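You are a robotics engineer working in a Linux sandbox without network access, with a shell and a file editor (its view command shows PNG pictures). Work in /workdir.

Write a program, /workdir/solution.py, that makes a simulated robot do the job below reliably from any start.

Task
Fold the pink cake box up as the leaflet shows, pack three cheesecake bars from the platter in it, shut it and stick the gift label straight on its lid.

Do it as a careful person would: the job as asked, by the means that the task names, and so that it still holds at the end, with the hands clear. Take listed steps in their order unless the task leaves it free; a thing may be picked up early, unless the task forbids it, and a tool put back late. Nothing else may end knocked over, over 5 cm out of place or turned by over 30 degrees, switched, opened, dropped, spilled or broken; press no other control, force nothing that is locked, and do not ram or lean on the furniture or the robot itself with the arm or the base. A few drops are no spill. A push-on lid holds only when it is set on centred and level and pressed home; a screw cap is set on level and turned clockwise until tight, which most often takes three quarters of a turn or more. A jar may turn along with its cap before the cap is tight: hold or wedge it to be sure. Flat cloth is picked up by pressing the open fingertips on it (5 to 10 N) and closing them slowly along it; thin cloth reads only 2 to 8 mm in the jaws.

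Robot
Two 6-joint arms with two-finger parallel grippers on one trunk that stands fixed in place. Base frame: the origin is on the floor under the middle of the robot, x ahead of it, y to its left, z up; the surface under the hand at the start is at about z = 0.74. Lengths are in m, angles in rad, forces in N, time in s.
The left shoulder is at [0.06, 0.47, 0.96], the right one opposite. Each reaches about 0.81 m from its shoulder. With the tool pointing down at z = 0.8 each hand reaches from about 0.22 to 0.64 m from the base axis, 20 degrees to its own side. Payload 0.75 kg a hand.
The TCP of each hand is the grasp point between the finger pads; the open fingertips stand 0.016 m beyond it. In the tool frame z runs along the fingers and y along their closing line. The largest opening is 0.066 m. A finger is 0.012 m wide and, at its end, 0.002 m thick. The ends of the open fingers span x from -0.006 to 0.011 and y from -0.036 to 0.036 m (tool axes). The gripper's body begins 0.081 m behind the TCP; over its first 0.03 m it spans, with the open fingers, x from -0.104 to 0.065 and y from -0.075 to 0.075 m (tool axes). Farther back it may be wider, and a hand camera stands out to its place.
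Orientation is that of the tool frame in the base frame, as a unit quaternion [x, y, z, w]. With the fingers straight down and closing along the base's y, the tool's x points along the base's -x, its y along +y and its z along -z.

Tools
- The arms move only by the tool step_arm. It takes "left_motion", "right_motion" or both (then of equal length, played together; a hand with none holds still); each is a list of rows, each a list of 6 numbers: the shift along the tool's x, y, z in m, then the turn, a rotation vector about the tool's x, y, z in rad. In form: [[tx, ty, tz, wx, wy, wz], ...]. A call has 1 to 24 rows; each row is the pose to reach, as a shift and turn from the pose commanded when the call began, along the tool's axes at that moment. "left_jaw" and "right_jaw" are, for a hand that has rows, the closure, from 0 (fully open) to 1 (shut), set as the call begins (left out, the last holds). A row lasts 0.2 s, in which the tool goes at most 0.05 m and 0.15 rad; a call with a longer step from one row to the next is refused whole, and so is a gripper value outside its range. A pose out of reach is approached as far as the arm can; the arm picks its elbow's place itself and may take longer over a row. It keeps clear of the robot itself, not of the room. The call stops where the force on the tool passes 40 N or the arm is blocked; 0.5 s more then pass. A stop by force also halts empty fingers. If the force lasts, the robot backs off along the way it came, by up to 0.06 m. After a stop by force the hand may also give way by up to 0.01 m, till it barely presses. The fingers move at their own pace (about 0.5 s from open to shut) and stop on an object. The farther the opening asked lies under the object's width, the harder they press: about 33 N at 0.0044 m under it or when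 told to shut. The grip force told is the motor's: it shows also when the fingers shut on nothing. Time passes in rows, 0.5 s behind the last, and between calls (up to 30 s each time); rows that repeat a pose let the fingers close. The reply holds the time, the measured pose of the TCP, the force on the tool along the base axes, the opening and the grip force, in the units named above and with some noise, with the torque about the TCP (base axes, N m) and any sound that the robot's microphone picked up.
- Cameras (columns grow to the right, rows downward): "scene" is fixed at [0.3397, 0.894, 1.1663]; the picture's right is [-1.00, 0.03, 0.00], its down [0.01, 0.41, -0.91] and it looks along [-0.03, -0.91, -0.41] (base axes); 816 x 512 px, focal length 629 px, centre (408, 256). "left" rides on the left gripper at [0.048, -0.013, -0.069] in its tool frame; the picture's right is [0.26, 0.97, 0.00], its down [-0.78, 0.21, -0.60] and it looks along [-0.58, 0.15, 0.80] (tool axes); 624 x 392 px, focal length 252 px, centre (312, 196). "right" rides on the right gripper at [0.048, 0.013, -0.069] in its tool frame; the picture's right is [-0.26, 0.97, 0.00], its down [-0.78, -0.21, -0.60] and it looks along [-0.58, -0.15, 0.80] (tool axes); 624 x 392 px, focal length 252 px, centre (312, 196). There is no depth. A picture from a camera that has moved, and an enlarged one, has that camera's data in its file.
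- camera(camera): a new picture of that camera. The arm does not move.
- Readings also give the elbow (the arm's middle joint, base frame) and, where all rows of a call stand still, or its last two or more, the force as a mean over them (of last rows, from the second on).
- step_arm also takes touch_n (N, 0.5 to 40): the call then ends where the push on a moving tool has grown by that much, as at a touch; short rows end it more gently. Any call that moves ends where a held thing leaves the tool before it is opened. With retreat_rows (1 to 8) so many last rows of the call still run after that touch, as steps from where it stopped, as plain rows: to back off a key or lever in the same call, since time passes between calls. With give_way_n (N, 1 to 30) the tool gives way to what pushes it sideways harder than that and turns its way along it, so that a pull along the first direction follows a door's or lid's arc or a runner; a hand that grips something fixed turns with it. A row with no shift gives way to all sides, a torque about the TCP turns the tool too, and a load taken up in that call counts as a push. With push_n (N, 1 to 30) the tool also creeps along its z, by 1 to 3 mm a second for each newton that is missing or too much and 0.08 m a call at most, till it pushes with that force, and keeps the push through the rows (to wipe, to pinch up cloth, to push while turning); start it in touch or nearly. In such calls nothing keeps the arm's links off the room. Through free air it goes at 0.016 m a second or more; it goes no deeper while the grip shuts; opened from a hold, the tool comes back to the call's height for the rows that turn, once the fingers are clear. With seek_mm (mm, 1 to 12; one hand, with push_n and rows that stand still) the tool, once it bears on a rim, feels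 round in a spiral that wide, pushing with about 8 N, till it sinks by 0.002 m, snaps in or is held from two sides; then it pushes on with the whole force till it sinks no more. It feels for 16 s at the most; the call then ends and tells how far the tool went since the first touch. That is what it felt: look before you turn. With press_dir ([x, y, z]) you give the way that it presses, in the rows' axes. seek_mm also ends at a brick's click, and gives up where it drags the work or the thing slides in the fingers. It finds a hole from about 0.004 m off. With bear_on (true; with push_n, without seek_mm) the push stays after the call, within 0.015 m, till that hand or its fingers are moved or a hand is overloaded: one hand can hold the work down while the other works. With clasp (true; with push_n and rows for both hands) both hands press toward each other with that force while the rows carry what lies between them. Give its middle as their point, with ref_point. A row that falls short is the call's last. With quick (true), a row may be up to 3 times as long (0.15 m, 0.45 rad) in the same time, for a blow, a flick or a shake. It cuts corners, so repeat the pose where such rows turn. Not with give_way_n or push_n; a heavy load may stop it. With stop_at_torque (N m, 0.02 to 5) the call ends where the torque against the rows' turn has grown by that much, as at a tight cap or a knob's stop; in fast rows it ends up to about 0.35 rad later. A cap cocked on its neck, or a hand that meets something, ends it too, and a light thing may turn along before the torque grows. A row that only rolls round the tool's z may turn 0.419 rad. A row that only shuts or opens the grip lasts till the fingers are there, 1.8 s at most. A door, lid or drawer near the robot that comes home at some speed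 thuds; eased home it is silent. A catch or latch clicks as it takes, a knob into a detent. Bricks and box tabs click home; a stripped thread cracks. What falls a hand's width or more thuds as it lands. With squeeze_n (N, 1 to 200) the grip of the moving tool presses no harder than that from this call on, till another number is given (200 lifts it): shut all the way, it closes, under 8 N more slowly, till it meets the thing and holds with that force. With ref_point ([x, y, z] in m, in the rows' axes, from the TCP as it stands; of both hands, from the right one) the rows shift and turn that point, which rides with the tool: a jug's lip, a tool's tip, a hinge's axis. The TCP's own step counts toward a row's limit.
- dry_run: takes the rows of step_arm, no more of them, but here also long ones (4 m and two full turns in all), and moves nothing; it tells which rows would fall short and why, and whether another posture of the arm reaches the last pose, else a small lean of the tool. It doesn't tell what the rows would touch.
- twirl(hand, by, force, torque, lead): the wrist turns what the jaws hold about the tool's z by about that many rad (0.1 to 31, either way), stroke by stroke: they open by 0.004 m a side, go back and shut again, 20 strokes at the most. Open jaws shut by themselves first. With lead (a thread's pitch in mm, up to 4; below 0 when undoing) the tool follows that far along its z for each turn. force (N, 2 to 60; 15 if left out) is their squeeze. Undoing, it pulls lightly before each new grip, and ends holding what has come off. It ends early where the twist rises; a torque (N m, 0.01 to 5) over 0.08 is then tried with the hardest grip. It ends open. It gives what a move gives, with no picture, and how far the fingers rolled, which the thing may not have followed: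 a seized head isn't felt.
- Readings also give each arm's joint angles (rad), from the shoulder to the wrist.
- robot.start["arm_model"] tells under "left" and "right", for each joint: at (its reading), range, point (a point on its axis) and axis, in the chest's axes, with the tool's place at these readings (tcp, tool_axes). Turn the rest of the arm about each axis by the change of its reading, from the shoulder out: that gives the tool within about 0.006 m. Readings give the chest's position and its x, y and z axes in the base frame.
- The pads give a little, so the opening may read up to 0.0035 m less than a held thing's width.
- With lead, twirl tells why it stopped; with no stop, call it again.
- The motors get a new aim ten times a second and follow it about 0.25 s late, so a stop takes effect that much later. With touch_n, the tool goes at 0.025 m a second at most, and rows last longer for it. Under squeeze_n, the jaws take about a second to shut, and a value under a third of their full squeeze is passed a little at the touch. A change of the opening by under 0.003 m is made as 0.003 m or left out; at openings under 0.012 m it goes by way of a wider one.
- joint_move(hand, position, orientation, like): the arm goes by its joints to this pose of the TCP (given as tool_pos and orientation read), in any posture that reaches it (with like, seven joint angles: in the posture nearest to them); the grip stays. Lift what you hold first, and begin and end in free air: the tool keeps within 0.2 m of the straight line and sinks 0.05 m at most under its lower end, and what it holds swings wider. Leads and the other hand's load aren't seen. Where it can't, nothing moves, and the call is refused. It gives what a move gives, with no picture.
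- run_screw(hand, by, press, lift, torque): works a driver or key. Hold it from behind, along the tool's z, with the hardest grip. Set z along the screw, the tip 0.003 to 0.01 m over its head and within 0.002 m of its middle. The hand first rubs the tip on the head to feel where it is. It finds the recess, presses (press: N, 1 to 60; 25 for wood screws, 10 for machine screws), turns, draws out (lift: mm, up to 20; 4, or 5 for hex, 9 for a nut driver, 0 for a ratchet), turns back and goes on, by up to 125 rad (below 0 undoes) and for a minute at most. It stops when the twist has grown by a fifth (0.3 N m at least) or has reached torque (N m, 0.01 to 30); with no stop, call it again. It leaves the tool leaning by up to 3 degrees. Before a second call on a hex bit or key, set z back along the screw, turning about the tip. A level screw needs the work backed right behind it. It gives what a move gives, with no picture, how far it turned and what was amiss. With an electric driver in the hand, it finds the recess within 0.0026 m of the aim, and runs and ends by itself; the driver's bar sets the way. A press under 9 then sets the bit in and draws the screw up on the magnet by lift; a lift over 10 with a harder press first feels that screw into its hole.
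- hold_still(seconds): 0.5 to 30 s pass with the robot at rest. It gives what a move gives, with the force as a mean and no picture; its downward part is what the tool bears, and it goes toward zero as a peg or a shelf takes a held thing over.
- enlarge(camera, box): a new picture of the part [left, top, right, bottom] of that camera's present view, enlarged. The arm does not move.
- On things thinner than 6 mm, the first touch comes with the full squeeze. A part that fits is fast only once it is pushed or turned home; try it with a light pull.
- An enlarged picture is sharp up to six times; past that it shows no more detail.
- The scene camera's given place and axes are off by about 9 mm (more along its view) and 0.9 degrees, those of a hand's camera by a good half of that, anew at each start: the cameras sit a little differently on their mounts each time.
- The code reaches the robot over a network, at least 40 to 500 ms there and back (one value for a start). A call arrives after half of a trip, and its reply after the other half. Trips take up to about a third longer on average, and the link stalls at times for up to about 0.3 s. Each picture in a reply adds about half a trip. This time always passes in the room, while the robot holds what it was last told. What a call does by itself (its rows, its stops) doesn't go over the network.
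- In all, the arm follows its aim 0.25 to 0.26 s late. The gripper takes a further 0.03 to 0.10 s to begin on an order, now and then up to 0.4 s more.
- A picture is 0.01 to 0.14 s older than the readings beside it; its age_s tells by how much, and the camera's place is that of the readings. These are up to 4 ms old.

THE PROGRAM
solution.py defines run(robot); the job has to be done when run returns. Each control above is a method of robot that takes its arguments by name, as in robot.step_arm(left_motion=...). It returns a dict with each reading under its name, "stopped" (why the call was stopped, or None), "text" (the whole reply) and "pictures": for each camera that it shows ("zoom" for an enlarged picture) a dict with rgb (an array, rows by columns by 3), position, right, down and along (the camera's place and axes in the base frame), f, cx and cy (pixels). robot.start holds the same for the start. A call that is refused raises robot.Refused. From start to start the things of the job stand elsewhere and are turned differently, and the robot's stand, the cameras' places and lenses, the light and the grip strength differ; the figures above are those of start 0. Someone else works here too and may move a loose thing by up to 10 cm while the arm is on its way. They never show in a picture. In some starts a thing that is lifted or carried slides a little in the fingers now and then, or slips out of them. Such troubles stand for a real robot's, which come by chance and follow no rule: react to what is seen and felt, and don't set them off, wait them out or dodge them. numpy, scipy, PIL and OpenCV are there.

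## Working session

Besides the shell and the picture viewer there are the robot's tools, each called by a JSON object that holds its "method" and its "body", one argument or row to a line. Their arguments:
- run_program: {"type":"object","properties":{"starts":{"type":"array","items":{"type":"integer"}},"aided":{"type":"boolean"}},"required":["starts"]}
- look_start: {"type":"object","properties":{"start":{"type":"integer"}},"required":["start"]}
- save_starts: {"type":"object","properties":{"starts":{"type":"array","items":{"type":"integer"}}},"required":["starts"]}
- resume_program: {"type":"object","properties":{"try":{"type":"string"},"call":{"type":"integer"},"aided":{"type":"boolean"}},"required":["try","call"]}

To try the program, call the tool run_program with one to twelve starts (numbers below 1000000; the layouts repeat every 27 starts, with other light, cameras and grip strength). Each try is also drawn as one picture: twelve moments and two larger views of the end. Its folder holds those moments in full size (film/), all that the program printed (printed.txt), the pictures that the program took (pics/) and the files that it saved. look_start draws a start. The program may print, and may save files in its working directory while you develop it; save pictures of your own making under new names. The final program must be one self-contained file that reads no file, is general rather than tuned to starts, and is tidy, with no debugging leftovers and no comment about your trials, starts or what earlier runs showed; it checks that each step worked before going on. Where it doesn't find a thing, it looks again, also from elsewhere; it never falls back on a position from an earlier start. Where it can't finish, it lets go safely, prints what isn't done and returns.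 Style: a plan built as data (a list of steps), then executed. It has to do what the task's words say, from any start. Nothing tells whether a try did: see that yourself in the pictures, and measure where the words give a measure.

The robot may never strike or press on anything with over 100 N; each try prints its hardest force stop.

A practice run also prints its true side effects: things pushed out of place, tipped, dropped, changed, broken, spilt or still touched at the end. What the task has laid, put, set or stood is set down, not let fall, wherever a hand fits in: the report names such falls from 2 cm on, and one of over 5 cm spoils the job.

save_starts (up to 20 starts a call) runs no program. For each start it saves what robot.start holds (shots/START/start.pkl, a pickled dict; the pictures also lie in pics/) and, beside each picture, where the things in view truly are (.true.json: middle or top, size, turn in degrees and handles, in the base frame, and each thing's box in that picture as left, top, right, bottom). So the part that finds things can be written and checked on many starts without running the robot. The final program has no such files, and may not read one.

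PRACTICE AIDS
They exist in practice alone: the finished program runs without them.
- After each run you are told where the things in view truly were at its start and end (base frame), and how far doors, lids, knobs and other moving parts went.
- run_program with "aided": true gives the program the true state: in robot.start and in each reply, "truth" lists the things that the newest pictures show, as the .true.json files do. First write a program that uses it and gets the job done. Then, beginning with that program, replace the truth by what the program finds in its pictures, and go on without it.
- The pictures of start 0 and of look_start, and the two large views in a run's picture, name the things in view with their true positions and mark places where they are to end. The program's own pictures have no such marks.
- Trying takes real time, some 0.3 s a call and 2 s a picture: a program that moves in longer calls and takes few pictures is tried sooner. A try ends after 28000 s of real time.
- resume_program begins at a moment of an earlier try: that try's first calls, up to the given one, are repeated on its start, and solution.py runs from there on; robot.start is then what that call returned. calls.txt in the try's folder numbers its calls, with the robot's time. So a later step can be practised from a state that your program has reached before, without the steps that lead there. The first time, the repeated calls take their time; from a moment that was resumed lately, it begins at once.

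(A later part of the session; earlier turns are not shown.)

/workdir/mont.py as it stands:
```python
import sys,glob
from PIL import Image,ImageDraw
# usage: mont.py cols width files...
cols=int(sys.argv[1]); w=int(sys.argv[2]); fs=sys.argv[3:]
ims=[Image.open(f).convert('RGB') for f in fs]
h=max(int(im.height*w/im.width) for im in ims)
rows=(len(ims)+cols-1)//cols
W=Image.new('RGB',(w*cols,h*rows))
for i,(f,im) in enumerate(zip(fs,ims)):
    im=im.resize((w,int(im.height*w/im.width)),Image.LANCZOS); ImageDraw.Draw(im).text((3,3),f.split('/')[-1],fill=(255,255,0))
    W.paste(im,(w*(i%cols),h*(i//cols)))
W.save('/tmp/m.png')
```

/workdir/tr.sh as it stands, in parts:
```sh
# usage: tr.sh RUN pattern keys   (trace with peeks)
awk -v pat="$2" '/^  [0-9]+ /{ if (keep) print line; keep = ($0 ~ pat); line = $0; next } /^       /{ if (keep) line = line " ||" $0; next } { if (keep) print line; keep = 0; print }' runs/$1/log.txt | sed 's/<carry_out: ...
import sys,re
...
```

```bash
cd /workdir; cat src/c_model.py; sed -n 1,234p src/d_sight.py
```

```text
TABLE = 0.74  # height of the table top
CARD = 2.8    # thickness of the card; the box is measured in mm, x to its right and y toward its lid


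def both_sides(points):
    return points + [(-x, y) for x, y in points[::-1]]


def blank():
    """Each panel's parent, a point on its crease, the way that it lies from there, and its outline."""
    panels = {
        'base': (None, (0, 0), (0, 1), both_sides([(93.2, -56.5), (93.2, 56.5)])),
        'front': ('base', (0, -56.5), (0, -1), both_sides([(4, -109), (9, -113), (11, -119.5), (90, -119.5), (90, -56.5)])),
        'back': ('base', (0, 56.5), (0, 1), both_sides([(90, 56.5), (90, 119.5)])),
        'lid': ('back', (0, 119.5), (0, 1), both_sides([(81.8, 119.5), (81.8, 229.1)])),
        'tuck': ('lid', (0, 229.1), (0, 1), both_sides([(77.5, 229.1), (77.5, 266), (75.5, 275), (69, 283), (59, 285.5)])),
    }
    ear = [(90, 59.5), (138, 59.5), (141.5, 63), (141.5, 103), (116, 116), (90, 118)]
    wing = [(81.8, 123), (92, 124), (104, 130.5), (113, 138), (121, 147), (135.5, 169), (135.5, 204), (81.8, 223.5)]
    for side, s in (('left', -1), ('right', 1)):
        for name, parent, crease, outline in (
                ('front ear', 'front', 90, [(x, -y) for x, y in ear]),
                ('back ear', 'back', 90, ear),
                ('wing', 'lid', 81.8, wing),
                ('outer', 'base', 93.2, [(93.2, -57.5), (156.3, -57.5), (156.3, 57.5), (93.2, 57.5)]),
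                ('top', f'{side} outer', 156.3, [(156.3, -54), (163.2, -54), (163.2, 54), (156.3, 54)]),
                ('inner', f'{side} top', 163.2, [(163.2, -54), (224, -51), (224, 51), (163.2, 54)])):
            panels[f'{side} {name}'] = (parent, (s * crease, 0), (s, 0), [(s * x, y) for x, y in outline])
    return panels


def outline_points(outline, spacing):
    """Points round an outline with their directions; the corners get none."""
    points, ways = [], []
    for a, b in zip(np.array(outline, float), np.roll(outline, -1, axis=0)):
        count = max(1, round(norm(b - a) / spacing))
        points += [a + (b - a) * i / count for i in range(count)]
        ways += [(b - a) / max(norm(b - a), 1e-9) * (i > 0) for i in range(count)]
    return np.c_[points, np.full(len(points), CARD / 2)] * MM, np.c_[ways, np.zeros(len(ways))]


PANELS = blank()
CREASES = list(PANELS)[1:]
OUTLINES = {name: outline_points(panel[3], 6) for name, panel in PANELS.items()}
OWNER = np.repeat(np.arange(len(PANELS)), [len(points) for points, _ in OUTLINES.values()])


def carries(crease, name):
    return name is not None and (name == crease or carries(crease, PANELS[name][0]))


def chart():
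    """The number of the panel at each millimetre of the blank, or -1; the middle of the base is at (300, 300)."""
    numbers = np.full((600, 600), -1, np.int32)
    for number, panel in enumerate(PANELS.values()):
        cv2.fillPoly(numbers, [np.round(panel[3]).astype(np.int32) + 300], number)
    return numbers


def cut_edges():
    """Which of the outlines' points lie on a cut edge and not on a crease."""
    points, ways = (np.vstack(part) for part in zip(*OUTLINES.values()))
    x, y, _ = np.round([points / MM + 300 + s * np.cross(ways, UP) for s in (-2, 2)]).astype(int).T
    parents = np.array([-1] + [list(PANELS).index(PANELS[name][0]) for name in CREASES] + [-2])
    a, b = np.sort(CHART[y, x]).T
    return (a < 0) | (a != b) & (parents[b] != a)


CHART = chart()
CUT = cut_edges()
CARRIES = np.array([[carries(crease, name) for crease in CREASES] for name in PANELS])


class Box:
    """Where the box stands and how far each crease is folded, in degrees."""

    def __init__(self, x, y, yaw, angles={}):
        self.place = np.array([x, y, yaw], float)
        self.angles = {name: angles.get(name, 0.0) for name in CREASES}
        self.frame = pose([x, y, TABLE], turn(UP * np.radians(yaw)))

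    def changed(self, step):
        """The box with a step added to its place and angles."""
        turns = np.r_[step[3:], np.zeros(len(CREASES))]
        return Box(*self.place + step[:3], {name: self.angles[name] + t for name, t in zip(CREASES, turns)})

    def folded(self, angles):
        return Box(*self.place, {**self.angles, **angles})

    def frames(self):
        """What takes each panel from the flat blank to its place."""
        frames = {None: self.frame}
        for name, (parent, point, way, _) in PANELS.items():
            frames[name] = frames[parent] @ about(np.array([*point, CARD / 2]) * MM, (way[1], -way[0], 0),
                                                  self.angles.get(name, 0))
        return frames

    def edges(self):
        """Points on the edges of all panels, with the directions of the edges and the panels' normals."""
        frames = self.frames()
        parts = [(apply(frames[name], points), ways @ frames[name][:3, :3].T, np.tile(frames[name][:3, 2], (len(ways), 1)))
                 for name, (points, ways) in OUTLINES.items()]
        return [np.vstack(part) for part in zip(*parts)]

    def hidden(self, points, eye):
        """Which of the points lie behind a panel, as seen from an eye."""
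        frames, behind = self.frames(), np.zeros(len(points), bool)
        for number, name in enumerate(PANELS):
            a, b = (apply(inv(frames[name]), p) / MM - (0, 0, CARD / 2) for p in (eye, points))
            through = (a[2] * b[:, 2] < 0) & (np.abs(b[:, 2]) > CARD)
            x, y, _ = np.clip(a + (b[through] - a) * a[2] / (a[2] - b[through, 2:]) + 300, 0, 599).astype(int).T
            behind[through] |= CHART[y, x] == number
        return behind

    def twists(self):
        """How the box moves with a metre in x and y, a degree of yaw and a degree of each crease."""
        frames = self.frames()
        lines = [twist(self.frame[:3, 3], UP)]
        for name in CREASES:
            _, point, way, _ = PANELS[name]
            T = frames[name]
            lines.append(twist(apply(T, np.array([*point, CARD / 2]) * MM), T[:3, :3] @ (way[1], -way[0], 0)))
        return np.vstack([np.eye(6)[3:5], lines])


def twist(point, axis):
    """A turn of one degree about a line, as rotation vector and velocity at the origin."""
    return np.radians(np.r_[axis, np.cross(point, axis)])


def disc(size):
    return cv2.getStructuringElement(cv2.MORPH_ELLIPSE, (size, size))


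def opened(mask, size):
    return cv2.morphologyEx(mask.astype(np.uint8), cv2.MORPH_OPEN, disc(size))


def sample(image, pixels):
    """Interpolated values of an image at pixels in an array of rows and columns; nought outside it."""
    return cv2.remap(image.astype(np.float32, copy=False), pixels.astype(np.float32), None, cv2.INTER_LINEAR)


class Camera:
    """A camera with the error of its mount (m, degrees) and the colour that the table has in it."""

    def __init__(self, name, arm=None):
        self.name, self.arm = name, arm
        self.mount, self.white = np.zeros(6), None

    def spread(self):
        """How far the mount and the joint readings may be off."""
        return np.r_[np.array([5, 5, 8]) * MM, [0.7] * 3, [1.8] * 6 * bool(self.arm)]

    def errors(self):
        return np.r_[self.mount, np.degrees(self.arm.offset) if self.arm else []]

    def correct(self, step):
        self.mount = self.mount + step[:6]
        if self.arm:
            self.arm.offset = self.arm.offset + np.radians(step[6:])


class View:
    """One picture, with its pixels sorted by colour."""

    def __init__(self, camera, picture, q=None):
        self.camera, self.q = camera, q
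        self.told = pose(picture['position'], Rotation.from_matrix(
            np.array([picture['right'], picture['down'], picture['along']]).T).as_matrix())
        self.f, self.centre = picture['f'], np.array([picture['cx'], picture['cy']]) - 0.5
        self.update()
        rgb = cv2.GaussianBlur(picture['rgb'].astype(np.float32), (0, 0), 0.7) + 2
        self.shape = rgb.shape[:2]
        if camera.white is None:
            grey = rgb[(np.abs(np.log(rgb / rgb[..., 1:2])).max(2) < 0.14) & (rgb[..., 1] > 90)]
            camera.white = np.median(grey[grey[:, 1] >= np.median(grey[:, 1])], axis=0)
        self.rgb = rgb / camera.white
        r, g, b = self.rgb.transpose(2, 0, 1)
        redness, blueness = np.log(r / g), np.log(b / g)
        self.blush, self.light, self.whiteness = r - g, r, np.minimum(g, b)
        self.dark = cv2.dilate(opened((r < 0.4) & (redness < 0.36), 5), disc(5))
        self.pink = opened((redness > 0.17) & (redness < 0.85) & (blueness > -0.02) & (r > 0.2), 3) & (1 - self.dark)
        self.red = opened(redness > 0.85, 2)
        self.clear = (1 - self.dark) & (1 - self.pink)
        around = cv2.morphologyEx(np.clip(redness, 0, 0.6), cv2.MORPH_CLOSE, disc(9))
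        amid_pink = cv2.morphologyEx(self.pink, cv2.MORPH_CLOSE, disc(7)) & (1 - self.dark)
        self.cuts = cv2.GaussianBlur(amid_pink * np.clip((around - redness) / (around + 0.05) - 0.1, 0, 0.4), (0, 0), 1)
        self.evidence = cv2.resize(self.pink.astype(np.float32) - self.clear, None, fx=0.25, fy=0.25, interpolation=cv2.INTER_AREA)

    def update(self):
        """Work out the camera's true pose."""
        camera = self.camera
        self.pose = self.told @ pose(camera.mount[:3], turn(np.radians(camera.mount[3:])))
        if camera.arm:
            chain = camera.arm.chain
            self.pose = chain.fk(self.q + camera.arm.offset) @ inv(chain.fk(self.q)) @ self.pose
        self.eye = self.pose[:3, 3]

    def twists(self):
        """How the camera moves with each of its errors."""
        lines = [np.r_[0, 0, 0, axis] for axis in self.pose[:3, :3].T] + [twist(self.eye, axis) for axis in self.pose[:3, :3].T]
        if self.camera.arm:
            T, J = self.camera.arm.chain.forward(self.q + self.camera.arm.offset)
            lines += [np.radians(np.r_[j[3:], j[:3] + np.cross(T[:3, 3], j[3:])]) for j in J.T]
        return np.array(lines)

    def project(self, points):
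        local = (points - self.eye) @ self.pose[:3, :3]
        return self.centre + self.f * local[..., :2] / np.maximum(local[..., 2:], 0.01)

    def ground(self, pixels, height):
        """Where pixels lie if they are at this height."""
        rays = np.c_[(np.asarray(pixels) - self.centre) / self.f, np.ones(len(pixels))] @ self.pose[:3, :3].T
        return self.eye + rays * (height - self.eye[2]) / np.minimum(rays[:, 2:], -1e-3)

    def facing(self, edges):
        """The edge points, taken to the side of the card that the camera sees."""
        points, _, normals = edges
        return points + normals * CARD / 2 * MM * np.sign(((self.eye - points) * normals).sum(1, keepdims=True))

    def silhouette(self, points, scale=1):
        mask = np.zeros((self.shape[0] // scale, self.shape[1] // scale), np.uint8)
        pixels = np.clip((self.project(points) + 0.5) / scale - 0.5, -2000, 2000)
        for panel in np.split(np.round(pixels * 8).astype(np.int32), np.flatnonzero(np.diff(OWNER)) + 1):
            cv2.fillPoly(mask, [panel], 1, shift=3)
        return mask

    def overlap(self, points):
        """The pink that a box's silhouette covers, less the background that it covers."""
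        return float((self.silhouette(points, 4) * self.evidence).sum())

    def support(self, box):
        """How well a box covers the pink, and how well its edges lie on the pale cuts that show amid the pink."""
        points, drawn = box.edges()[0], np.zeros(self.shape, np.uint8)
        seen = points[CUT][~box.hidden(points[CUT], self.eye)]
        columns, rows = np.clip(np.round(self.project(seen)), 0, np.array(self.shape[::-1]) - 1).astype(int).T
        drawn[rows, columns] = 1
        return self.overlap(points) + 2 * float(np.vdot(self.cuts, cv2.dilate(drawn, disc(5))))

    def borders(self, edges, reach):
        """Seek the pink's border across the silhouette. Gives the edge points that have one, their pixels on
        it and its outward normals, and how many points were sought."""
        points = self.facing(edges)
        mask, pixels = self.silhouette(points), self.project(points)
        normals = (self.project(points + edges[1] * MM) - pixels)[:, ::-1] * (1, -1)
        normals /= norm(normals, axis=1, keepdims=True) + 1e-9
        across = lambda image, t: sample(image, pixels[:, None] + normals[:, None] * np.array(t)[:, None])
        covered = across(mask, [-3, -2, 2, 3])
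        normals *= np.sign(covered @ (1, 1, -1, -1))[:, None]
        in_sight = across(1 - self.dark, [-4, 0, 4]).min(1) > 0.9
        sought = in_sight & (np.abs(covered @ (1, 1, -1, -1)) > 1.5)
        t = np.arange(-reach, reach + 0.1, 0.5)
        fall = across(self.blush, t - 1) - across(self.blush, t + 1)
        fits = (across(self.pink, t - 3) > 0.5) & (across(self.clear, t + 3) > 0.5) & (fall > 0.04)
        worth = fall * fits * np.exp(-(t / reach) ** 2)
        best = worth.argmax(1)[:, None]
        weight = np.maximum(fall - 0.6 * np.take_along_axis(fall, best, 1), 0) * (np.abs(t - t[best]) <= 2)
        shift = (weight @ t) / (weight.sum(1) + 1e-9)
        found = np.flatnonzero(sought & (worth.max(1) > 0))
        return found, (pixels + normals * shift[:, None])[found], normals[found], int(sought.sum())

    def misfit(self, edges, found, pixels, normals):
        """How far the borders lie outside the edges (pixels), and how that shrinks with a twist of the edges."""
        points = self.facing(edges)[found]
        local = (points - self.eye) @ self.pose[:3, :3]
        slope = np.c_[normals, -(normals * local[:, :2]).sum(1) / local[:, 2]] * self.f / local[:, 2:] @ self.pose[:3, :3].T
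        return ((pixels - self.project(points)) * normals).sum(1), np.c_[np.cross(points, slope), slope]

    def discord(self, box):
        """The median of that misfit, or nought where little of the box is seen."""
        edges = box.edges()
        miss = self.misfit(edges, *self.borders(edges, 5)[:3])[0]
        return np.median(np.abs(miss)) if len(miss) > 20 else 0


def climb(box, views, steps):
    """Shift and turn a box for as long as it covers more pink; gives the score too."""
    local = apply(inv(box.frame), box.edges()[0])
    score = lambda trial: sum(view.overlap(apply(trial.frame, local)) for view in views)
    best = score(box)
    for step in steps:
        moves = np.vstack([np.eye(3), -np.eye(3)]) * (step * MM, step * MM, step / 2.5)
        for _ in range(12):
            before = best
            for move in moves:
                trial = box.changed(move)
                value = score(trial)
                if value > best:
                    box, best = trial, value
            if best == before:
                break
    return best, box


def fit(box, views, spread, reaches, cameras=(), first=None, trust=0.5):
    """Fit a box to the pink's borders, within the spread of its place and angles. The given cameras are
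    corrected along with it; `first` has a box for each view to seek the first borders from.
    Gives the box, the spread that is left and the share of its silhouette that lies on a border."""
    size = len(spread)
    starts = dict(zip(cameras, np.cumsum([size] + [len(camera.spread()) for camera in cameras])))
    spread, moved = np.concatenate([spread] + [camera.spread() for camera in cameras]), np.zeros(size)
    for reach in reaches:
        borders = [view.borders(guess.edges(), reach) for view, guess in zip(views, first or [box] * len(views))]
        for scale in (30, 10, 4, 2) if first else (reach / 2, reach / 4):
            H = np.diag(spread ** -2.0)
            pull = -H @ np.concatenate([moved] + [camera.errors() for camera in cameras])
            edges, twists, hits = box.edges(), box.twists(), 0
            for view, (found, pixels, normals, _) in zip(views, borders):
                miss, slopes = view.misfit(edges, found, pixels, normals)
                J = np.zeros((len(found), len(spread)))
                J[:, :size] = (slopes @ twists.T * np.c_[np.ones((len(found), 3)), CARRIES[OWNER[found]]])[:, :size]
                if view.camera in starts:
                    J[:, starts[view.camera]:][:, :len(view.camera.spread())] = -slopes @ view.twists().T
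                weight = trust / (1 + (miss / scale) ** 2)
                H, pull, hits = H + J.T * weight @ J, pull + J.T @ (weight * miss), hits + (np.abs(miss) < 2).sum()
            step = np.linalg.solve(H, pull)
            box, moved = box.changed(step[:size]), moved + step[:size]
            for camera, start in starts.items():
                camera.correct(step[start:start + len(camera.spread())])
            for view in views if cameras else ():
                view.update()
        first = None
    return box, np.sqrt(np.diag(inv(H)))[:size], hits / max(1, sum(border[3] for border in borders))


def measure(guess, views, watched, shifts):
    """The box near a guess, with the watched creases at whatever angles the views support best.
    Gives that support, the box, and the share of its silhouette that lies on a border."""
    support = lambda box: sum(view.support(box) for view in views)
    spread = lambda free: [0.03, 0.03, 10] + [free if name in watched else 3 for name in CREASES]
    box = max((climb(guess.changed(shift), views, (20, 8, 4)) for shift in shifts), key=lambda result: result[0])[1]
    box = fit(box, views, spread(12), (12, 8, 5), trust=0.08)[0]
    for name in watched:
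        trials = [box] + [box.folded({name: angle}) for angle in range(-20, 97, 4)]
        box = max(trials, key=lambda trial: support(trial) - 0.15 * abs(trial.angles[name] - guess.angles[name]))
    box, _, share = fit(box, views, spread(5), (5, 3), trust=0.08)
    return support(box), box, share


def find_blank(views):
    """The flat blank, wherever it lies and however it is turned."""
    xy = np.mgrid[0.1:0.62:0.01, -0.35:0.45:0.01].transpose(1, 2, 0)
    spots = np.dstack([xy, np.full(xy.shape[:2], TABLE)])
    votes = sum(sample(view.pink, view.project(spots)) - sample(view.clear, view.project(spots)) for view in views)
    if (votes > 0).sum() < 100:
        raise Trouble('the blank is not in sight')
    x, y = np.median(xy[votes > 0], axis=0)
    seeds = [Box(x + 0.05 * sind(yaw), y - 0.05 * cosd(yaw), yaw) for yaw in range(-180, 180, 30)]
    return max((climb(seed, views, (24, 10)) for seed in seeds), key=lambda result: result[0])[1]


def calibrate(views):
    """Find the blank and, from its outline in all views, the errors of the cameras and of the joint readings."""
    box = find_blank(views[::3])
    first = [fit(climb(box, [view], (10, 4))[1], [view], [0.02, 0.02, 5], (10, 6))[0] for view in views]
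    cameras = list(dict.fromkeys(view.camera for view in views))
    box, _, share = fit(box, views, [0.1, 0.1, 20], (8, 8, 5, 3, 3), cameras, first)
    worst = max(views, key=lambda view: view.discord(box))
    if worst.discord(box) > 1.2:
        box, _, share = fit(box, [view for view in views if view is not worst], [0.1, 0.1, 20], (8, 5, 3, 3), cameras)
    return box, share
```

```bash
cd /workdir; for s in 93 56 92 28 111 112 113 114 116 117 118 121; do echo $s $(grep 'next 6:' runs/100_start$s/log.txt | sed 's/.*ear |//; s/|.*//') '///' $(grep 'next 12:' runs/100_start$s/log.txt | grep -o ' B=[0-9]*'); done; sed -n '/next 15:/,/next 18:/p' runs/100_start111/log.txt | cut -c1-210 | grep -v 'came\|join\|park'; ls runs/100_start111 | grep -v look
```

```text
93 F=32 B=89 LBE=-11 LI=22 RBE=-16 RI=22 /// B=84
56 F=33 B=88 LBE=-9 LI=22 RBE=-14 RI=22 /// B=85
92 F=30 B=91 LBE=-14 LI=22 RBE=-24 RI=22 /// B=83
28 F=40 B=92 LBE=-14 LI=22 RBE=-27 RI=22 /// B=83
111 F=34 B=88 LBE=-9 LI=24 RBE=-14 RI=22 /// B=83
112 F=32 B=91 LBE=-16 LI=22 RBE=-25 RI=22 /// B=84
113 F=31 B=88 LBE=-8 LI=22 RBE=-12 RI=22 /// B=84
114 F=35 B=88 LBE=-10 LI=22 RBE=-15 RI=22 /// B=85
116 F=34 B=89 LBE=-11 LI=23 RBE=-16 RI=22 /// B=86
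117 F=34 B=91 LBE=-14 LI=22 RBE=-23 RI=22 /// B=84
118 F=31 B=88 LBE=-9 LI=22 RBE=-13 RI=22 /// B=83
121 F=30 B=90 LBE=-12 LI=23 RBE=-19 RI=23 /// B=84
== call 776 t=1272 next 15:pack the first bar | F=89 B=89 LFE=90 LBE=90 LO=90 LT=87 LI=92 RFE=90 RBE=84 RO=90 RT=88 RI=91 | 0.329 -0.031 -88 tilt 0
  777 step seek_bars:1022<pack:1422 L[-479.9  112.2  359.9] F[-1 -2 -1] w0.0
  778 hold seek_bars:1023<pack:1422
BARS [(array([0.404, 0.445]), 163), (array([0.377, 0.372]), 158), (array([0.351, 0.299]), 162)] [([0.347, 0.299, 0.758], 162.0), ([0.4, 0.446, 0.758], 163.0), ([0.373, 0.372, 0.758], 158.0)]
  780 step pack:1423<carry_out:1682 L[-328.1   35.9  101.8] F[ 0 -3  0] w65.9
  781 step pack:1424<carry_out:1682 L[-327.    37.1   91.4] F[0 1 1] w65.9
  782 step pack:1424<carry_out:1682 L[-327.1   35.8   89.1] F[1 0 1] w65.9
  783 hold find_again:1455<pack:1425
AGAIN (array([0.3511, 0.298 , 0.771 ]), 162.0) [0.3509 0.2991 0.771 ] 162.0
  785 step pack:1427<carry_out:1682 L[-326.6   37.4   50.6] F[-1  0  1] w65.9
  786 step pack:1428<carry_out:1682 L[-326.7   35.    15.1] F[0 0 1] w65.9
  787 step pack:1429<carry_out:1682 L[-327.1   34.6   13.4] F[1 0 3] w38.9
  788 step pack:1432<carry_out:1682 L[-327.2   34.5   28.7] F[ 0  1 -3] w38.9
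  789 step pack:1437<carry_out:1682 L[-326.2   35.9   54.8] F[ 0  0 -2] w38.9
  790 step pack:1438<carry_out:1682 L[-269.9  -17.6   56.2] F[1 2 0] w38.9
  791 step pack:1440<carry_out:1682 L[-171.4  -17.5   90.2] F[-1 -1  1] w38.9
  792 hold has_moved:1059<pack:1441
  795 step pack:1443<carry_out:1682 L[-30.   -6.1  89.8] F[-3 -2  0] w38.9
  796 step pack:1443<carry_out:1682 L[-27.7  -5.8  89.6] F[-4 -1 -1] w38.9
  797 step pack:1444<carry_out:1682 L[-27.   -5.5  45.5] F[0 0 0] w38.9
  798 step pack:1445<carry_out:1682 L[-27.   -5.9  11.3] F[ 0 -1  0] w38.9
  799 step pack:1450<carry_out:1682 L[-26.6  -6.5  10.3] F[ 0 -1  0] w45.8
  800 step pack:1451<carry_out:1682 L[-119.3  -35.9  120.9] F[ 2  1 -1] w45.8
  802 hold look:1046<carry_out:1689
LOOK 805 2440/0.88 cpu 0.7 err [ 4.2 -0.5  0. ] LO-4 RBE+6 || F=89 B=89 LFE=90 LBE=90 LO=90 LT=87 LI=92 RFE=90 RBE=84 RO=90 RT=88 RI=91 | 0.329 -0.031 -88 tilt 0
  806 hold checkpoint:1788<run_:1813
== call 806 t=1320 next 16:pack the second bar | F=89 B=89 LFE=90 LBE=90 LO=90 LT=87 LI=92 RFE=90 RBE=84 RO=90 RT=88 RI=91 | 0.329 -0.031 -88 tilt 0
  807 step seek_bars:1022<pack:1422 L[-479.5  112.8  359. ] F[ 0 -2 -2] w0.0
  808 hold seek_bars:1023<pack:1422
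BARS [(array([0.404, 0.445]), 163), (array([0.377, 0.372]), 158)] [([0.327, -0.004, 0.755], 2.0), ([0.4, 0.446, 0.758], 163.0), ([0.373, 0.372, 0.758], 158.0)]
  810 step pack:1423<carry_out:1682 L[-401.    66.4   99.8] F[-1 -2  0] w66.0
  811 step pack:1424<carry_out:1682 L[-400.4   67.1   89. ] F[-1  0  1] w66.0
  812 step pack:1424<carry_out:1682 L[-400.1   65.    88.1] F[ 0  1 -1] w66.0
  813 step pack:1424<carry_out:1682 L[-400.2   64.7   88.1] F[ 0  0 -1] w66.0
  814 hold find_again:1455<pack:1425
AGAIN (array([0.3774, 0.3714, 0.771 ]), 158.0) [0.3773 0.3725 0.771 ] 158.0
  816 step pack:1427<carry_out:1682 L[-397.5   66.5   52.2] F[1 0 1] w66.0
  817 step pack:1427<carry_out:1682 L[-397.6   65.9   49.8] F[-1  0  1] w66.0
  818 step pack:1428<carry_out:1682 L[-396.7   64.1   15.6] F[0 1 1] w66.0
  819 step pack:1429<carry_out:1682 L[-397.1   63.7   14.4] F[1 1 2] w38.5
  820 step pack:1432<carry_out:1682 L[-397.5   62.2   29.3] F[-1  1 -2] w38.5
  821 step pack:1437<carry_out:1682 L[-396.8   65.1   55.6] F[-1 -1 -3] w38.5
  822 step pack:1438<carry_out:1682 L[-270.   -17.    56.4] F[ 1  1 -2] w38.5
  823 step pack:1440<carry_out:1682 L[-171.6  -18.4   89.6] F[-2 -1  0] w38.5
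  824 hold has_moved:1059<pack:1441
  827 step pack:1443<carry_out:1682 L[28.5 -8.2 91.4] F[-4 -2 -1] w38.5
  828 step pack:1443<carry_out:1682 L[29.5 -7.8 91.1] F[-2 -1 -1] w38.5
  829 step pack:1443<carry_out:1682 L[29.9 -7.7 91. ] F[-2 -1  0] w38.5
  830 step pack:1444<carry_out:1682 L[27.2 -5.2 44.3] F[0 0 0] w38.5
  831 step pack:1445<carry_out:1682 L[27.8 -4.3 12.6] F[ 0 -1  4] w38.5
  832 step pack:1450<carry_out:1682 L[28.1 -4.8 12.5] F[0 1 0] w45.5
  833 step pack:1451<carry_out:1682 L[-120.3  -33.8  119.6] F[ 4  2 -1] w45.5
  835 hold look:1046<carry_out:1689
LOOK 838 2215/0.88 cpu 0.5 err [ 4.2 -0.5 -0. ] LO-4 RBE+6 || F=90 B=89 LFE=90 LBE=90 LO=90 LT=87 LI=92 RFE=90 RBE=84 RO=90 RT=88 RI=91 | 0.329 -0.031 -88 tilt 0
  839 hold checkpoint:1788<run_:1813
== call 839 t=1371 next 17:pack the third bar | F=90 B=89 LFE=90 LBE=90 LO=90 LT=87 LI=92 RFE=90 RBE=84 RO=90 RT=88 RI=91 | 0.329 -0.031 -88 tilt 0
  840 step hover:1072<make_way:1463 L[-1.  -5.3 99.7] F[-3 -2  0] w0.0
  841 hold has_moved:1059<glance:1066
  844 step hover:1074<make_way:1463 L[-0.8 -4.6 42.4] F[0 1 1] w0.0
  845 step hover:1074<make_way:1463 L[-1.7 -5.4 40.4] F[0 1 1] w0.0
  846 step hover:1074<make_way:1463 L[-1.1 -7.7 37.8] F[2 0 1] w0.0
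  847 step make_way:1464<pack:1421 L[ 1.4 -7.1 16.6] F[1 1 1] w0.0
  848 step make_way:1466<pack:1421 L[ 1.1 -7.6 14.8] F[0 0 1] w15.0
  849 step make_way:1466<pack:1421 L[ 1.  -7.4 14.4] F[-1  0  1] w25.9
  850 step make_way:1466<pack:1421 L[ 1.2 -8.3 13.6] F[0 0 0] w35.9
  851 step make_way:1467<pack:1421 L[-118.4  -34.1  123.6] F[3 1 0] w35.9
  852 step seek_bars:1022<pack:1422 L[-479.5  112.   361.2] F[-1 -2 -2] w0.0
  853 hold seek_bars:1023<pack:1422
BARS [(array([0.404, 0.445]), 163)] [([0.328, 0.016, 0.755], -5.0), ([0.335, -0.078, 0.755], 9.0), ([0.4, 0.446, 0.758], 163.0)]
  855 step pack:1423<carry_out:1682 L[-473.3   94.2  100.9] F[-1 -2  0] w66.0
  856 step pack:1424<carry_out:1682 L[-472.8   94.7   91. ] F[0 0 1] w66.0
  857 step pack:1424<carry_out:1682 L[-473.    92.9   88.1] F[-1 -1  0] w66.0
  858 step pack:1424<carry_out:1682 L[-472.3   91.7   88.2] F[ 0 -1  1] w66.0
  859 hold find_again:1455<pack:1425
AGAIN (array([0.4041, 0.4448, 0.771 ]), 163.0) [0.4037 0.4454 0.771 ] 163.0
  861 step pack:1427<carry_out:1682 L[-470.    98.    53.4] F[0 2 1] w66.0
  862 step pack:1427<carry_out:1682 L[-470.2   95.3   50.1] F[0 0 1] w66.0
  863 step pack:1428<carry_out:1682 L[-469.9   94.6   14.6] F[0 1 2] w66.0
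  864 step pack:1429<carry_out:1682 L[-469.7   93.4   13.3] F[0 1 3] w39.0
  865 step pack:1432<carry_out:1682 L[-470.4   92.    27.8] F[ 0  1 -3] w39.0
  866 step pack:1437<carry_out:1682 L[-470.1   94.9   53.8] F[ 0  0 -2] w39.0
  867 step pack:1438<carry_out:1682 L[-269.3  -18.4   56.7] F[ 1  2 -2] w39.0
  868 step pack:1440<carry_out:1682 L[-169.9  -18.5   90.1] F[-1 -1 -1] w39.0
  869 hold has_moved:1059<pack:1441
  872 step pack:1443<carry_out:1682 L[-1.  -7.5 90.9] F[-4 -1  0] w39.0
  873 step pack:1443<carry_out:1682 L[ 0.6 -6.  90.4] F[-3 -1  0] w39.0
  874 step pack:1444<carry_out:1682 L[ 0.6 -5.6 45.6] F[ 0 -1  1] w39.0
  875 step pack:1445<carry_out:1682 L[ 0.8 -5.7 12.6] F[-1 -1  3] w38.9
  876 step pack:1450<carry_out:1682 L[-0.  -4.9 10.8] F[0 0 2] w45.8
  877 step pack:1451<carry_out:1682 L[-120.3  -36.4  120.2] F[2 1 0] w45.8
  879 hold look:1046<carry_out:1689
LOOK 882 2043/0.87 cpu 0.6 err [ 4.3 -0.7  0. ]  || F=90 B=89 LFE=90 LBE=90 LO=90 LT=87 LI=92 RFE=90 RBE=90 RO=90 RT=88 RI=91 | 0.329 -0.031 -88 tilt 0
  883 hold checkpoint:1788<run_:1813
== call 883 t=1436 next 18:fold the tuck | F=90 B=89 LFE=90 LBE=90 LO=90 LT=87 LI=92 RFE=90 RBE=90 RO=90 RT=88 RI=91 | 0.329 -0.031 -88 tilt 0
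calls.txt
film
film.png
log.txt
pics
printed.txt
solution.py
```

```bash
cd /workdir; sed -n '/next 18:/,$p' runs/100_start111/log.txt | cut -c1-170 | grep -v 'came\|join\|park\|hover' | sed -n '1,175p' | grep -n '' | sed -n '28,140p'; cat runs/100_start111/printed.txt | tail -5
```

```text
28:  942 step turn_wing:1495<fold_wing:1487 L[-158.4   52.3  141.9] F[-2 -1  1] w39.7
29:  943 step turn_wing:1495<fold_wing:1487 L[-157.3   56.4  142.1] F[-2 -2  1] w39.7
30:  944 step turn_wing:1496<fold_wing:1487 L[-115.2   55.3  126.7] F[-1 -1  2] w39.7
31:  945 step pinch:1146<turn_wing:1497 L[-114.7   56.   126.9] F[-3 -2  1] w1.8
32:  946 step turn_wing:1498<fold_wing:1487 L[-70.2  22.4 125.7] F[0 0 3] w1.8
33:  947 hold turn_wing:1499<fold_wing:1487 R[ 87.5 -31.9  69.3] F[ 1  1 25] w0.0
34:  948 step turn_wing:1500<fold_wing:1487 L[-96.1  24.  125. ] F[ 4  1 -3] w1.8
35:  949 step turn_wing:1501<fold_wing:1487 L[-96.5  24.3 125.3] F[0 1 0] w29.8
36:  950 step turn_wing:1502<fold_wing:1487 L[-164.1    0.5  152.4] F[ 1  1 -2] w29.8
37:  957 step let_go:1094<turn_wing:1504 R[ 87.  -32.3  69.6] F[ 1 -1  4] w0.0
38:  958 step let_go:1095<turn_wing:1504 R[ 85.9 -31.  111.5] F[ 0  1 -2] w0.0
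39:  961 hold look:1046<carry_out:1689
40:LOOK 964 2070/0.90 2072/0.90 cpu 2.7 err [ 4.1 -0.5 -0.3] LO-4 || F=90 B=90 T=59 LFE=90 LBE=90 LW=62 LO=90 LT=87 LI=92 RFE=90 RBE=90 RO=90 RT=89 RI=91 | 0.330 -0.031 -87 
41:  965 hold checkpoint:1788<run_:1813
42:== call 965 t=1567 next 20:turn the right wing | F=90 B=90 T=59 LFE=90 LBE=90 LW=62 LO=90 LT=87 LI=92 RFE=90 RBE=90 RO=90 RT=89 RI=91 | 0.330 -0.031 -87 tilt 0
43:  968 hold has_moved:1059<glance:1066
44:  972 step hold:1080<turn_wing:1493 L[-86.3 -32.7  70. ] F[-1  0  1] w0.0
45:  973 step hold:1081<turn_wing:1493 L[-87.  -32.6  68.8] F[ 0  2 23] w0.0
46:  974 step turn_wing:1494<fold_wing:1487 R[217.3 -47.5 232.1] F[1 0 0] w65.8
47:  980 step turn_wing:1494<fold_wing:1487 R[201.9  55.5 156.4] F[-1 -1  0] w39.7
48:  981 step turn_wing:1495<fold_wing:1487 R[158.5  56.3 142.3] F[ 0 -2  1] w39.7
49:  982 step turn_wing:1496<fold_wing:1487 R[115.   57.1 126. ] F[ 0 -2  1] w39.7
50:  983 step pinch:1146<turn_wing:1497 R[114.5  57.7 126. ] F[ 1 -2  2] w1.9
51:  984 step turn_wing:1498<fold_wing:1487 R[ 71.2  25.2 124.8] F[1 2 2] w1.8
52:  985 hold turn_wing:1499<fold_wing:1487 L[-87.8 -33.   68.4] F[ 0  0 26] w0.0
53:  986 step turn_wing:1500<fold_wing:1487 R[ 95.8  27.1 124.9] F[-2  1  0] w1.8
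54:  987 step turn_wing:1501<fold_wing:1487 R[ 96.3  27.2 126. ] F[-1  0 -3] w29.8
55:  988 step turn_wing:1502<fold_wing:1487 R[162.9   2.6 152.7] F[-1  0 -3] w29.8
56:  995 step let_go:1094<turn_wing:1504 L[-87.3 -32.9  68.8] F[ 0 -1  2] w0.0
57:  996 step let_go:1095<turn_wing:1504 L[-86.4 -33.1 110. ] F[ 0  1 -2] w0.0
58:  999 hold look:1046<carry_out:1689
59:LOOK 1002 2257/0.91 2247/0.91 cpu 3.1 err [ 4.5 -0.5  0.1]  || F=90 B=90 T=59 LFE=90 LBE=90 LW=62 LO=90 LT=87 LI=92 RFE=90 RBE=90 RW=62 RO=90 RT=88 RI=91 | 0.330 -0.030 -
60:  1003 hold checkpoint:1788<run_:1813
61:== call 1003 t=1631 next 21:fold the left wing | F=90 B=90 T=59 LFE=90 LBE=90 LW=62 LO=90 LT=87 LI=92 RFE=90 RBE=90 RW=62 RO=90 RT=88 RI=91 | 0.330 -0.030 -87 tilt 0
62:  1004 step squeeze_wing:1511<fold_wing:1487 R[211.5 -49.9 235.8] F[0 1 1] w29.8
63:  1005 step squeeze_wing:1511<fold_wing:1487 R[ 69.4 -85.9 100.4] F[ 1 -1 -1] w29.8
64:  1006 hold has_moved:1059<glance:1066
65:  1009 step squeeze_wing:1513<fold_wing:1487 R[ 34.4 -57.2  77.4] F[ 1 -2  2] w29.8
66:  1010 step squeeze_wing:1514<fold_wing:1487 R[ 34.6 -55.5  41.9] F[0 0 1] w29.8
67:  1011 step pinch:1146<squeeze_wing:1515 R[ 34.9 -54.9  41.4] F[ 1 -1  5] w1.8
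68:  1012 step squeeze_wing:1516<fold_wing:1487 R[ 35.2 -54.5  41.3] F[ 1  1 29] w1.8
69:  1013 step squeeze_wing:1517<fold_wing:1487 L[-279.3  -24.7  230.5] F[0 0 0] w66.0
70:  1019 step squeeze_wing:1517<fold_wing:1487 L[-191.9   50.2  124.3] F[-1 -2  0] w37.0
71:  1020 step squeeze_wing:1518<fold_wing:1487 L[-150.4   50.9  124. ] F[-2 -2  2] w37.0
72:  1021 step squeeze_wing:1519<fold_wing:1487 L[-80.4  48.6 126.5] F[-4 -2  1] w37.0
73:  1022 step squeeze_wing:1520<fold_wing:1487 L[-62.9  45.9 126.1] F[-3 -3  1] w37.1
74:  1023 step squeeze_wing:1520<fold_wing:1487 L[-63.   46.6 124.7] F[-3 -3  1] w37.1
75:  1024 step squeeze_wing:1520<fold_wing:1487 L[-63.2  47.7 125.2] F[-2 -1  1] w37.1
76:  1025 step squeeze_wing:1520<fold_wing:1487 L[-64.9  50.5 124.7] F[-1 -1  0] w37.1
77:  1026 step squeeze_wing:1521<fold_wing:1487 L[-56.4  51.9 123.4] F[-4 -4  0] w37.1
78:  1027 step squeeze_wing:1521<fold_wing:1487 L[-52.1  50.1 125.1] F[-4 -3  0] w37.1
79:  1028 step squeeze_wing:1522<fold_wing:1487 L[-50.5  52.8 125.6] F[0 1 0] w7.7 stopped in row 11 (left hand): the held thing left the tool; the commanded pose is now the
80:  1031 step squeeze_wing:1522<fold_wing:1487 R[ 35.4 -54.5  41.1] F[-3  1 24] w1.8
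81:  1032 step squeeze_wing:1522<fold_wing:1487 L[-50.5  52.7 124.9] F[-3 -1  0] w7.7
82:  1033 step squeeze_wing:1523<fold_wing:1487 L[-50.3  48.  123. ] F[ 1  2 -2] w29.8
83:  1034 step squeeze_wing:1524<fold_wing:1487 L[-55.   42.6 124.8] F[ 2  3 -2] w41.8
84:  1035 step squeeze_wing:1525<fold_wing:1487 L[-150.2   41.7  125.1] F[ 0  1 -2] w41.8
85:  1042 step squeeze_wing:1527<fold_wing:1487 R[ 35.6 -54.8  41. ] F[0 0 4] w1.8
86:  1043 step squeeze_wing:1528<fold_wing:1487 R[ 35.9 -55.4  40.8] F[ 1 -1  0] w29.8
87:  1044 step squeeze_wing:1529<fold_wing:1487 R[ 69.6 -83.7  99.5] F[-2  1 -1] w29.8
88:  1047 hold look:1046<carry_out:1689
89:LOOK 1050 2192/0.93 2191/0.93 cpu 2.1 err [4.3 0.7 0.5]  || F=90 B=90 T=59 LFE=90 LBE=90 LW=101 LO=90 LT=86 LI=93 RFE=90 RBE=90 RW=62 RO=90 RT=88 RI=91 | 0.331 -0.031 -87
90:  1051 hold checkpoint:1788<run_:1813
91:== call 1051 t=1702 next 22:fold the right wing | F=90 B=90 T=59 LFE=90 LBE=90 LW=101 LO=90 LT=86 LI=93 RFE=90 RBE=90 RW=62 RO=90 RT=88 RI=91 | 0.331 -0.031 -87 tilt 0
92:  1052 step squeeze_wing:1511<fold_wing:1487 L[-276.8  -23.6  235.8] F[1 1 1] w29.8
93:  1053 step squeeze_wing:1511<fold_wing:1487 L[-70.5 -87.9  99.4] F[-3 -1  0] w29.8
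94:  1054 hold has_moved:1059<glance:1066
95:  1057 step squeeze_wing:1513<fold_wing:1487 L[-35.1 -57.5  78. ] F[-3 -1  1] w29.8
96:  1058 step squeeze_wing:1514<fold_wing:1487 L[-34.4 -57.   42.5] F[-1  0  1] w29.8
97:  1059 step pinch:1146<squeeze_wing:1515 L[-34.4 -56.9  42. ] F[-1 -1  5] w1.8
98:  1060 step squeeze_wing:1516<fold_wing:1487 L[-34.5 -56.8  42. ] F[-1 -1 30] w1.8
99:  1061 step squeeze_wing:1517<fold_wing:1487 R[216.6 -50.4 231.9] F[-1  0 -1] w65.8
100:  1067 step squeeze_wing:1517<fold_wing:1487 R[190.8  52.1 124.9] F[ 0 -1  1] w36.8
101:  1068 step squeeze_wing:1518<fold_wing:1487 R[150.6  51.7 123.8] F[ 0 -2  2] w36.8
102:  1069 step squeeze_wing:1518<fold_wing:1487 R[150.2  53.8 124.4] F[2 0 1] w36.8
103:  1070 step squeeze_wing:1518<fold_wing:1487 R[150.1  54.5 124.7] F[0 1 1] w36.8
104:  1071 step squeeze_wing:1519<fold_wing:1487 R[ 80.   44.5 126.5] F[ 3 -2  1] w37.0
105:  1072 step squeeze_wing:1520<fold_wing:1487 R[ 62.6  43.3 127.1] F[ 2 -2  1] w37.0
106:  1073 step squeeze_wing:1520<fold_wing:1487 R[ 62.2  44.2 125.9] F[ 2 -1  2] w37.0
107:  1074 step squeeze_wing:1520<fold_wing:1487 R[ 63.3  45.4 125.9] F[ 1 -2  1] w37.0
108:  1075 step squeeze_wing:1520<fold_wing:1487 R[ 64.6  47.  126. ] F[ 1 -1  0] w37.0
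109:  1076 step squeeze_wing:1521<fold_wing:1487 R[ 56.   47.2 125.5] F[ 3 -4  1] w37.0
110:  1077 step squeeze_wing:1521<fold_wing:1487 R[ 54.1  46.9 125.7] F[ 4 -3  1] w37.0
111:  1078 step squeeze_wing:1521<fold_wing:1487 R[ 52.6  45.7 125.8] F[ 2 -3  1] w37.0
112:  1079 step squeeze_wing:1522<fold_wing:1487 R[ 50.4  49.3 126.3] F[0 0 0] w7.9 stopped in row 12 (right hand): the held thing left the tool; the commanded pose is now th
113:  1082 step squeeze_wing:1522<fold_wing:1487 L[-34.9 -56.7  41.6] F[ 2  1 26] w1.8
114:  1083 step squeeze_wing:1522<fold_wing:1487 R[ 50.4  48.8 126.2] F[ 1 -1  1] w7.9
115:  1084 step squeeze_wing:1523<fold_wing:1487 R[ 51.9  43.6 124.6] F[ 1  2 -1] w29.9
116:  1085 step squeeze_wing:1524<fold_wing:1487 R[ 56.8  39.2 126. ] F[ 0  2 -1] w41.9
117:  1086 step squeeze_wing:1525<fold_wing:1487 R[149.9  36.6 125.4] F[-1  2 -1] w41.9
118:  1094 step squeeze_wing:1527<fold_wing:1487 L[-35.  -56.7  41.4] F[-1 -1  6] w1.8
119:  1095 step squeeze_wing:1528<fold_wing:1487 L[-35.  -56.8  41.4] F[ 0 -1 -1] w29.8
120:  1096 step squeeze_wing:1529<fold_wing:1487 L[-69.3 -85.6  99.5] F[ 2  1 -1] w29.8
121:  1099 hold look:1046<carry_out:1689
122:LOOK 1102 2099/0.92 2099/0.93 cpu 3.0 err [ 4.3  0.3 -0.2] LW+16 RW-4 || F=90 B=91 T=59 LFE=90 LBE=90 LW=83 LO=90 LT=86 LI=93 RFE=90 RBE=90 RW=100 RO=90 RT=88 RI=91 | 0.3
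123:  1103 hold checkpoint:1788<run_:1813
124:== call 1103 t=1779 next 23:shut the lid | F=90 B=91 T=59 LFE=90 LBE=90 LW=83 LO=90 LT=86 LI=93 RFE=90 RBE=90 RW=100 RO=90 RT=88 RI=91 | 0.331 -0.030 -86 tilt 0
125:  1106 hold has_moved:1059<glance:1066
126:  1110 step hold:1080<shut:1542 L[-88.3 -31.9  68.2] F[-1 -1  0] w0.0
127:  1111 step hold:1081<shut:1542 L[-88.  -31.4  67.7] F[ 0  1 18] w0.0
128:  1112 step shut:1543<carry_out:1682 R[ 36.2  49.1 234.7] F[ 2 -2  0] w51.8
129:  1113 step shut:1544<carry_out:1682 R[ 35.8  51.1 214.3] F[0 1 1] w51.8
130:  1114 step shut:1544<carry_out:1682 R[ 35.8  50.9 207.9] F[1 0 0] w51.8
131:  1115 step shut:1544<carry_out:1682 R[ 36.   50.3 207.2] F[ 2 -1  0] w51.8
132:  1116 step shut:1546<carry_out:1682 R[ 33.1  50.9 161.8] F[ 2 -3 10] w52.3
133:  1117 step shut:1548<carry_out:1682 R[ 32.1  34.1 156.7] F[ 1 -1  6] w42.5
134:  1118 step shut:1548<carry_out:1682 R[ 30.8  19.8 150.1] F[ 2 -2  8] w34.9
135:  1119 step shut:1548<carry_out:1682 R[ 30.2  12.5 145.7] F[ 2 -3 11] w31.3
136:  1120 step shut:1550<carry_out:1682 R[ 27.9  -0.4 134.3] F[ 4 -4 11] w31.6
137:  1121 step shut:1550<carry_out:1682 R[ 27.4 -12.6 118.8] F[ 2 -4  8] w31.7
138:  1122 step shut:1550<carry_out:1682 R[ 26.6 -20.7 103.1] F[ 1 -4  5] w31.3
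139:  1123 step shut:1550<carry_out:1682 R[ 26.6 -26.5  85.6] F[ 0 -5  5] w30.4
140:  1124 step shut:1550<carry_out:1682 R[ 26.4 -27.   78.3] F[ 0 -3  8] w30.7
END step 25 t=2093 real 2942 | F=89 B=91 lid=91 T=88 LFE=90 LBE=90 LW=89 LO=90 LT=85 LI=94 RFE=90 RBE=90 RW=97 RO=90 RT=87 RI=92 | 0.344 0.004 -90 tilt 0
```

```bash
cd /workdir; ls runs/100_start111/pics/*.png | tail -40 | xargs -n1 basename | tr '\n' ' '; ls runs/100_start111/film; tail -3 runs/100_start111/calls.txt
```

```text
696_left.png 697_scene.png 729_scene.png 730_left.png 731_right.png 736_left.png 737_scene.png 816_scene.png 817_left.png 818_right.png 822_left.png 827_left.png 836_left.png 837_scene.png 846_scene.png 847_left.png 848_right.png 852_left.png 858_left.png 868_left.png 869_scene.png 879_scene.png 880_left.png 881_right.png 885_left.png 886_scene.png 897_left.png 903_left.png 913_left.png 914_scene.png 923_scene.png 924_left.png 925_right.png 930_left.png 931_scene.png 964_scene.png 965_left.png 966_right.png 971_right.png 972_scene.png 00_0s.png
01_202s.png
02_492s.png
03_829s.png
04_1023s.png
05_1302s.png
06_1434s.png
07_1577s.png
08_1714s.png
09_1843s.png
10_1949s.png
11_2093s.png
1307 2091.7 s camera
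1308 2091.8 s camera
1309 2093.3 s hold_still
```

```bash
cd /workdir; sed -n '/1124 step/,$p' runs/100_start111/log.txt | cut -c1-170 | grep -v 'came\|join\|park\|hover' | head -30; P=runs/100_start111/pics; python3 mont.py 3 624 $P/847_left.png $P/848_right.png $P/880_left.png $P/881_right.png $P/924_left.png $P/925_right.png $P/886_left.png $P/885_left.png 2>&1 | tail -1; python3 mont.py 3 624 $P/847_left.png $P/880_left.png $P/885_left.png $P/913_left.png $P/924_left.png $P/925_right.png
```

```text
  1124 step shut:1550<carry_out:1682 R[ 26.4 -27.   78.3] F[ 0 -3  8] w30.7
  1125 step shut:1555<carry_out:1682 R[ 30.  -30.1  80.1] F[-1  0  3] w38.9
  1126 step shut:1555<carry_out:1682 R[ 33.1 -33.7  79.6] F[1 0 7] w52.2
  1127 step shut:1555<carry_out:1682 R[ 33.  -36.4  85.9] F[1 0 4] w60.5
  1128 step shut:1556<carry_out:1682 R[ 29.5 -31.6  83. ] F[ 7 -4 19] w59.6
  1129 step shut:1557<carry_out:1682 R[ 29.5 -31.2  82.3] F[ 5 -2 23] w59.6
  1130 step let_go:1094<shut:1558 R[ 29.3 -30.9  82.3] F[ 5 -3 19] w59.8
  1131 step let_go:1095<shut:1558 R[ 35.3 -34.8 116.3] F[ 0  0 -1] w60.2
  1133 step let_go:1094<shut:1560 L[-89.1 -31.2  67.1] F[-1 -1  5] w0.0
  1134 step let_go:1095<shut:1560 L[-86.6 -29.9 149.8] F[ 0  0 -2] w0.0
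  1137 hold look:1046<carry_out:1689
LOOK 1140 1953/0.96 1785/0.72 cpu 2.8 err [ 5.   0.  -0.2] T-8 LO-4 RW-10 || F=90 B=90 lid=74 T=101 LFE=90 LBE=90 LW=89 LO=90 LT=86 LI=93 RFE=90 RBE=90 RW=100 RO=90 RT=88
STATION [  0.339  -0.028 -84.198] -> [  0.348   0.    -90.   ]
  1143 hold has_moved:1059<glance:1066
  1147 step hold:1080<drag:1129 L[-87.4 -30.5  69.7] F[1 0 1] w0.0
  1148 step hold:1081<drag:1129 L[-88.8 -30.9  67.2] F[-1  0 10] w0.0
  1154 step hold:1080<drag:1129 R[ 85.4 -26.8  81.9] F[11 -7 29] w0.0
  1155 step hold:1081<drag:1129 R[ 85.5 -28.1  78.4] F[ 6 -4 29] w0.0
  1156 step hold:1083<drag:1129 R[ 85.4 -28.   77.7] F[10 -5 25] w0.0
  1157 step drag:1137<bring:1122 L[-110.9  -14.7   64.1] F[2 0 1] w0.0 R[ 67.7 -22.4  78.4] F[ 7 -2 12] w0.0
  1158 step drag:1137<bring:1122 L[-127.3   -3.6   63.4] F[0 0 5] w0.0 R[ 52.  -22.4  78.4] F[ 9 -3 12] w0.0
  1159 step drag:1141<bring:1122 L[-120.7   -5.9   78.5] F[ 0 -1 -1] w0.0 R[ 54.7 -26.2  76.8] F[-1  2 -3] w0.0
  1160 step drag:1141<bring:1122 L[-118.8   -6.2  150.5] F[ 1  1 -2] w0.0 R[ 57.2 -32.3 138.3] F[ 0 -1 -2] w0.0
  1165 hold look:1046<bring:1123
LOOK 1168 1638/0.90 cpu 0.9 err [ 5.  -0.8  0.6] T-5 LT+4 RW-12 || F=90 B=90 lid=79 T=98 LFE=90 LBE=90 LW=89 LO=90 LT=86 LI=94 RFE=90 RBE=90 RW=102 RO=90 RT=87 RI=91 | 0.
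  1171 hold has_moved:1059<glance:1066
  1176 step hold:1080<shut:1542 L[-87.2 -31.3  69.6] F[-1  1  2] w0.0
  1177 step hold:1081<shut:1542 L[-88.  -31.7  67.8] F[ 1  0 18] w0.0
  1178 step shut:1543<carry_out:1682 R[ 35.6 -42.9 100.1] F[2 0 1] w51.7
  1179 step shut:1544<carry_out:1682 R[ 34.9 -43.6  78. ] F[0 0 2] w51.7
FileNotFoundError: [Errno 2] No such file or directory: 'runs/100_start111/pics/886_left.png'
```

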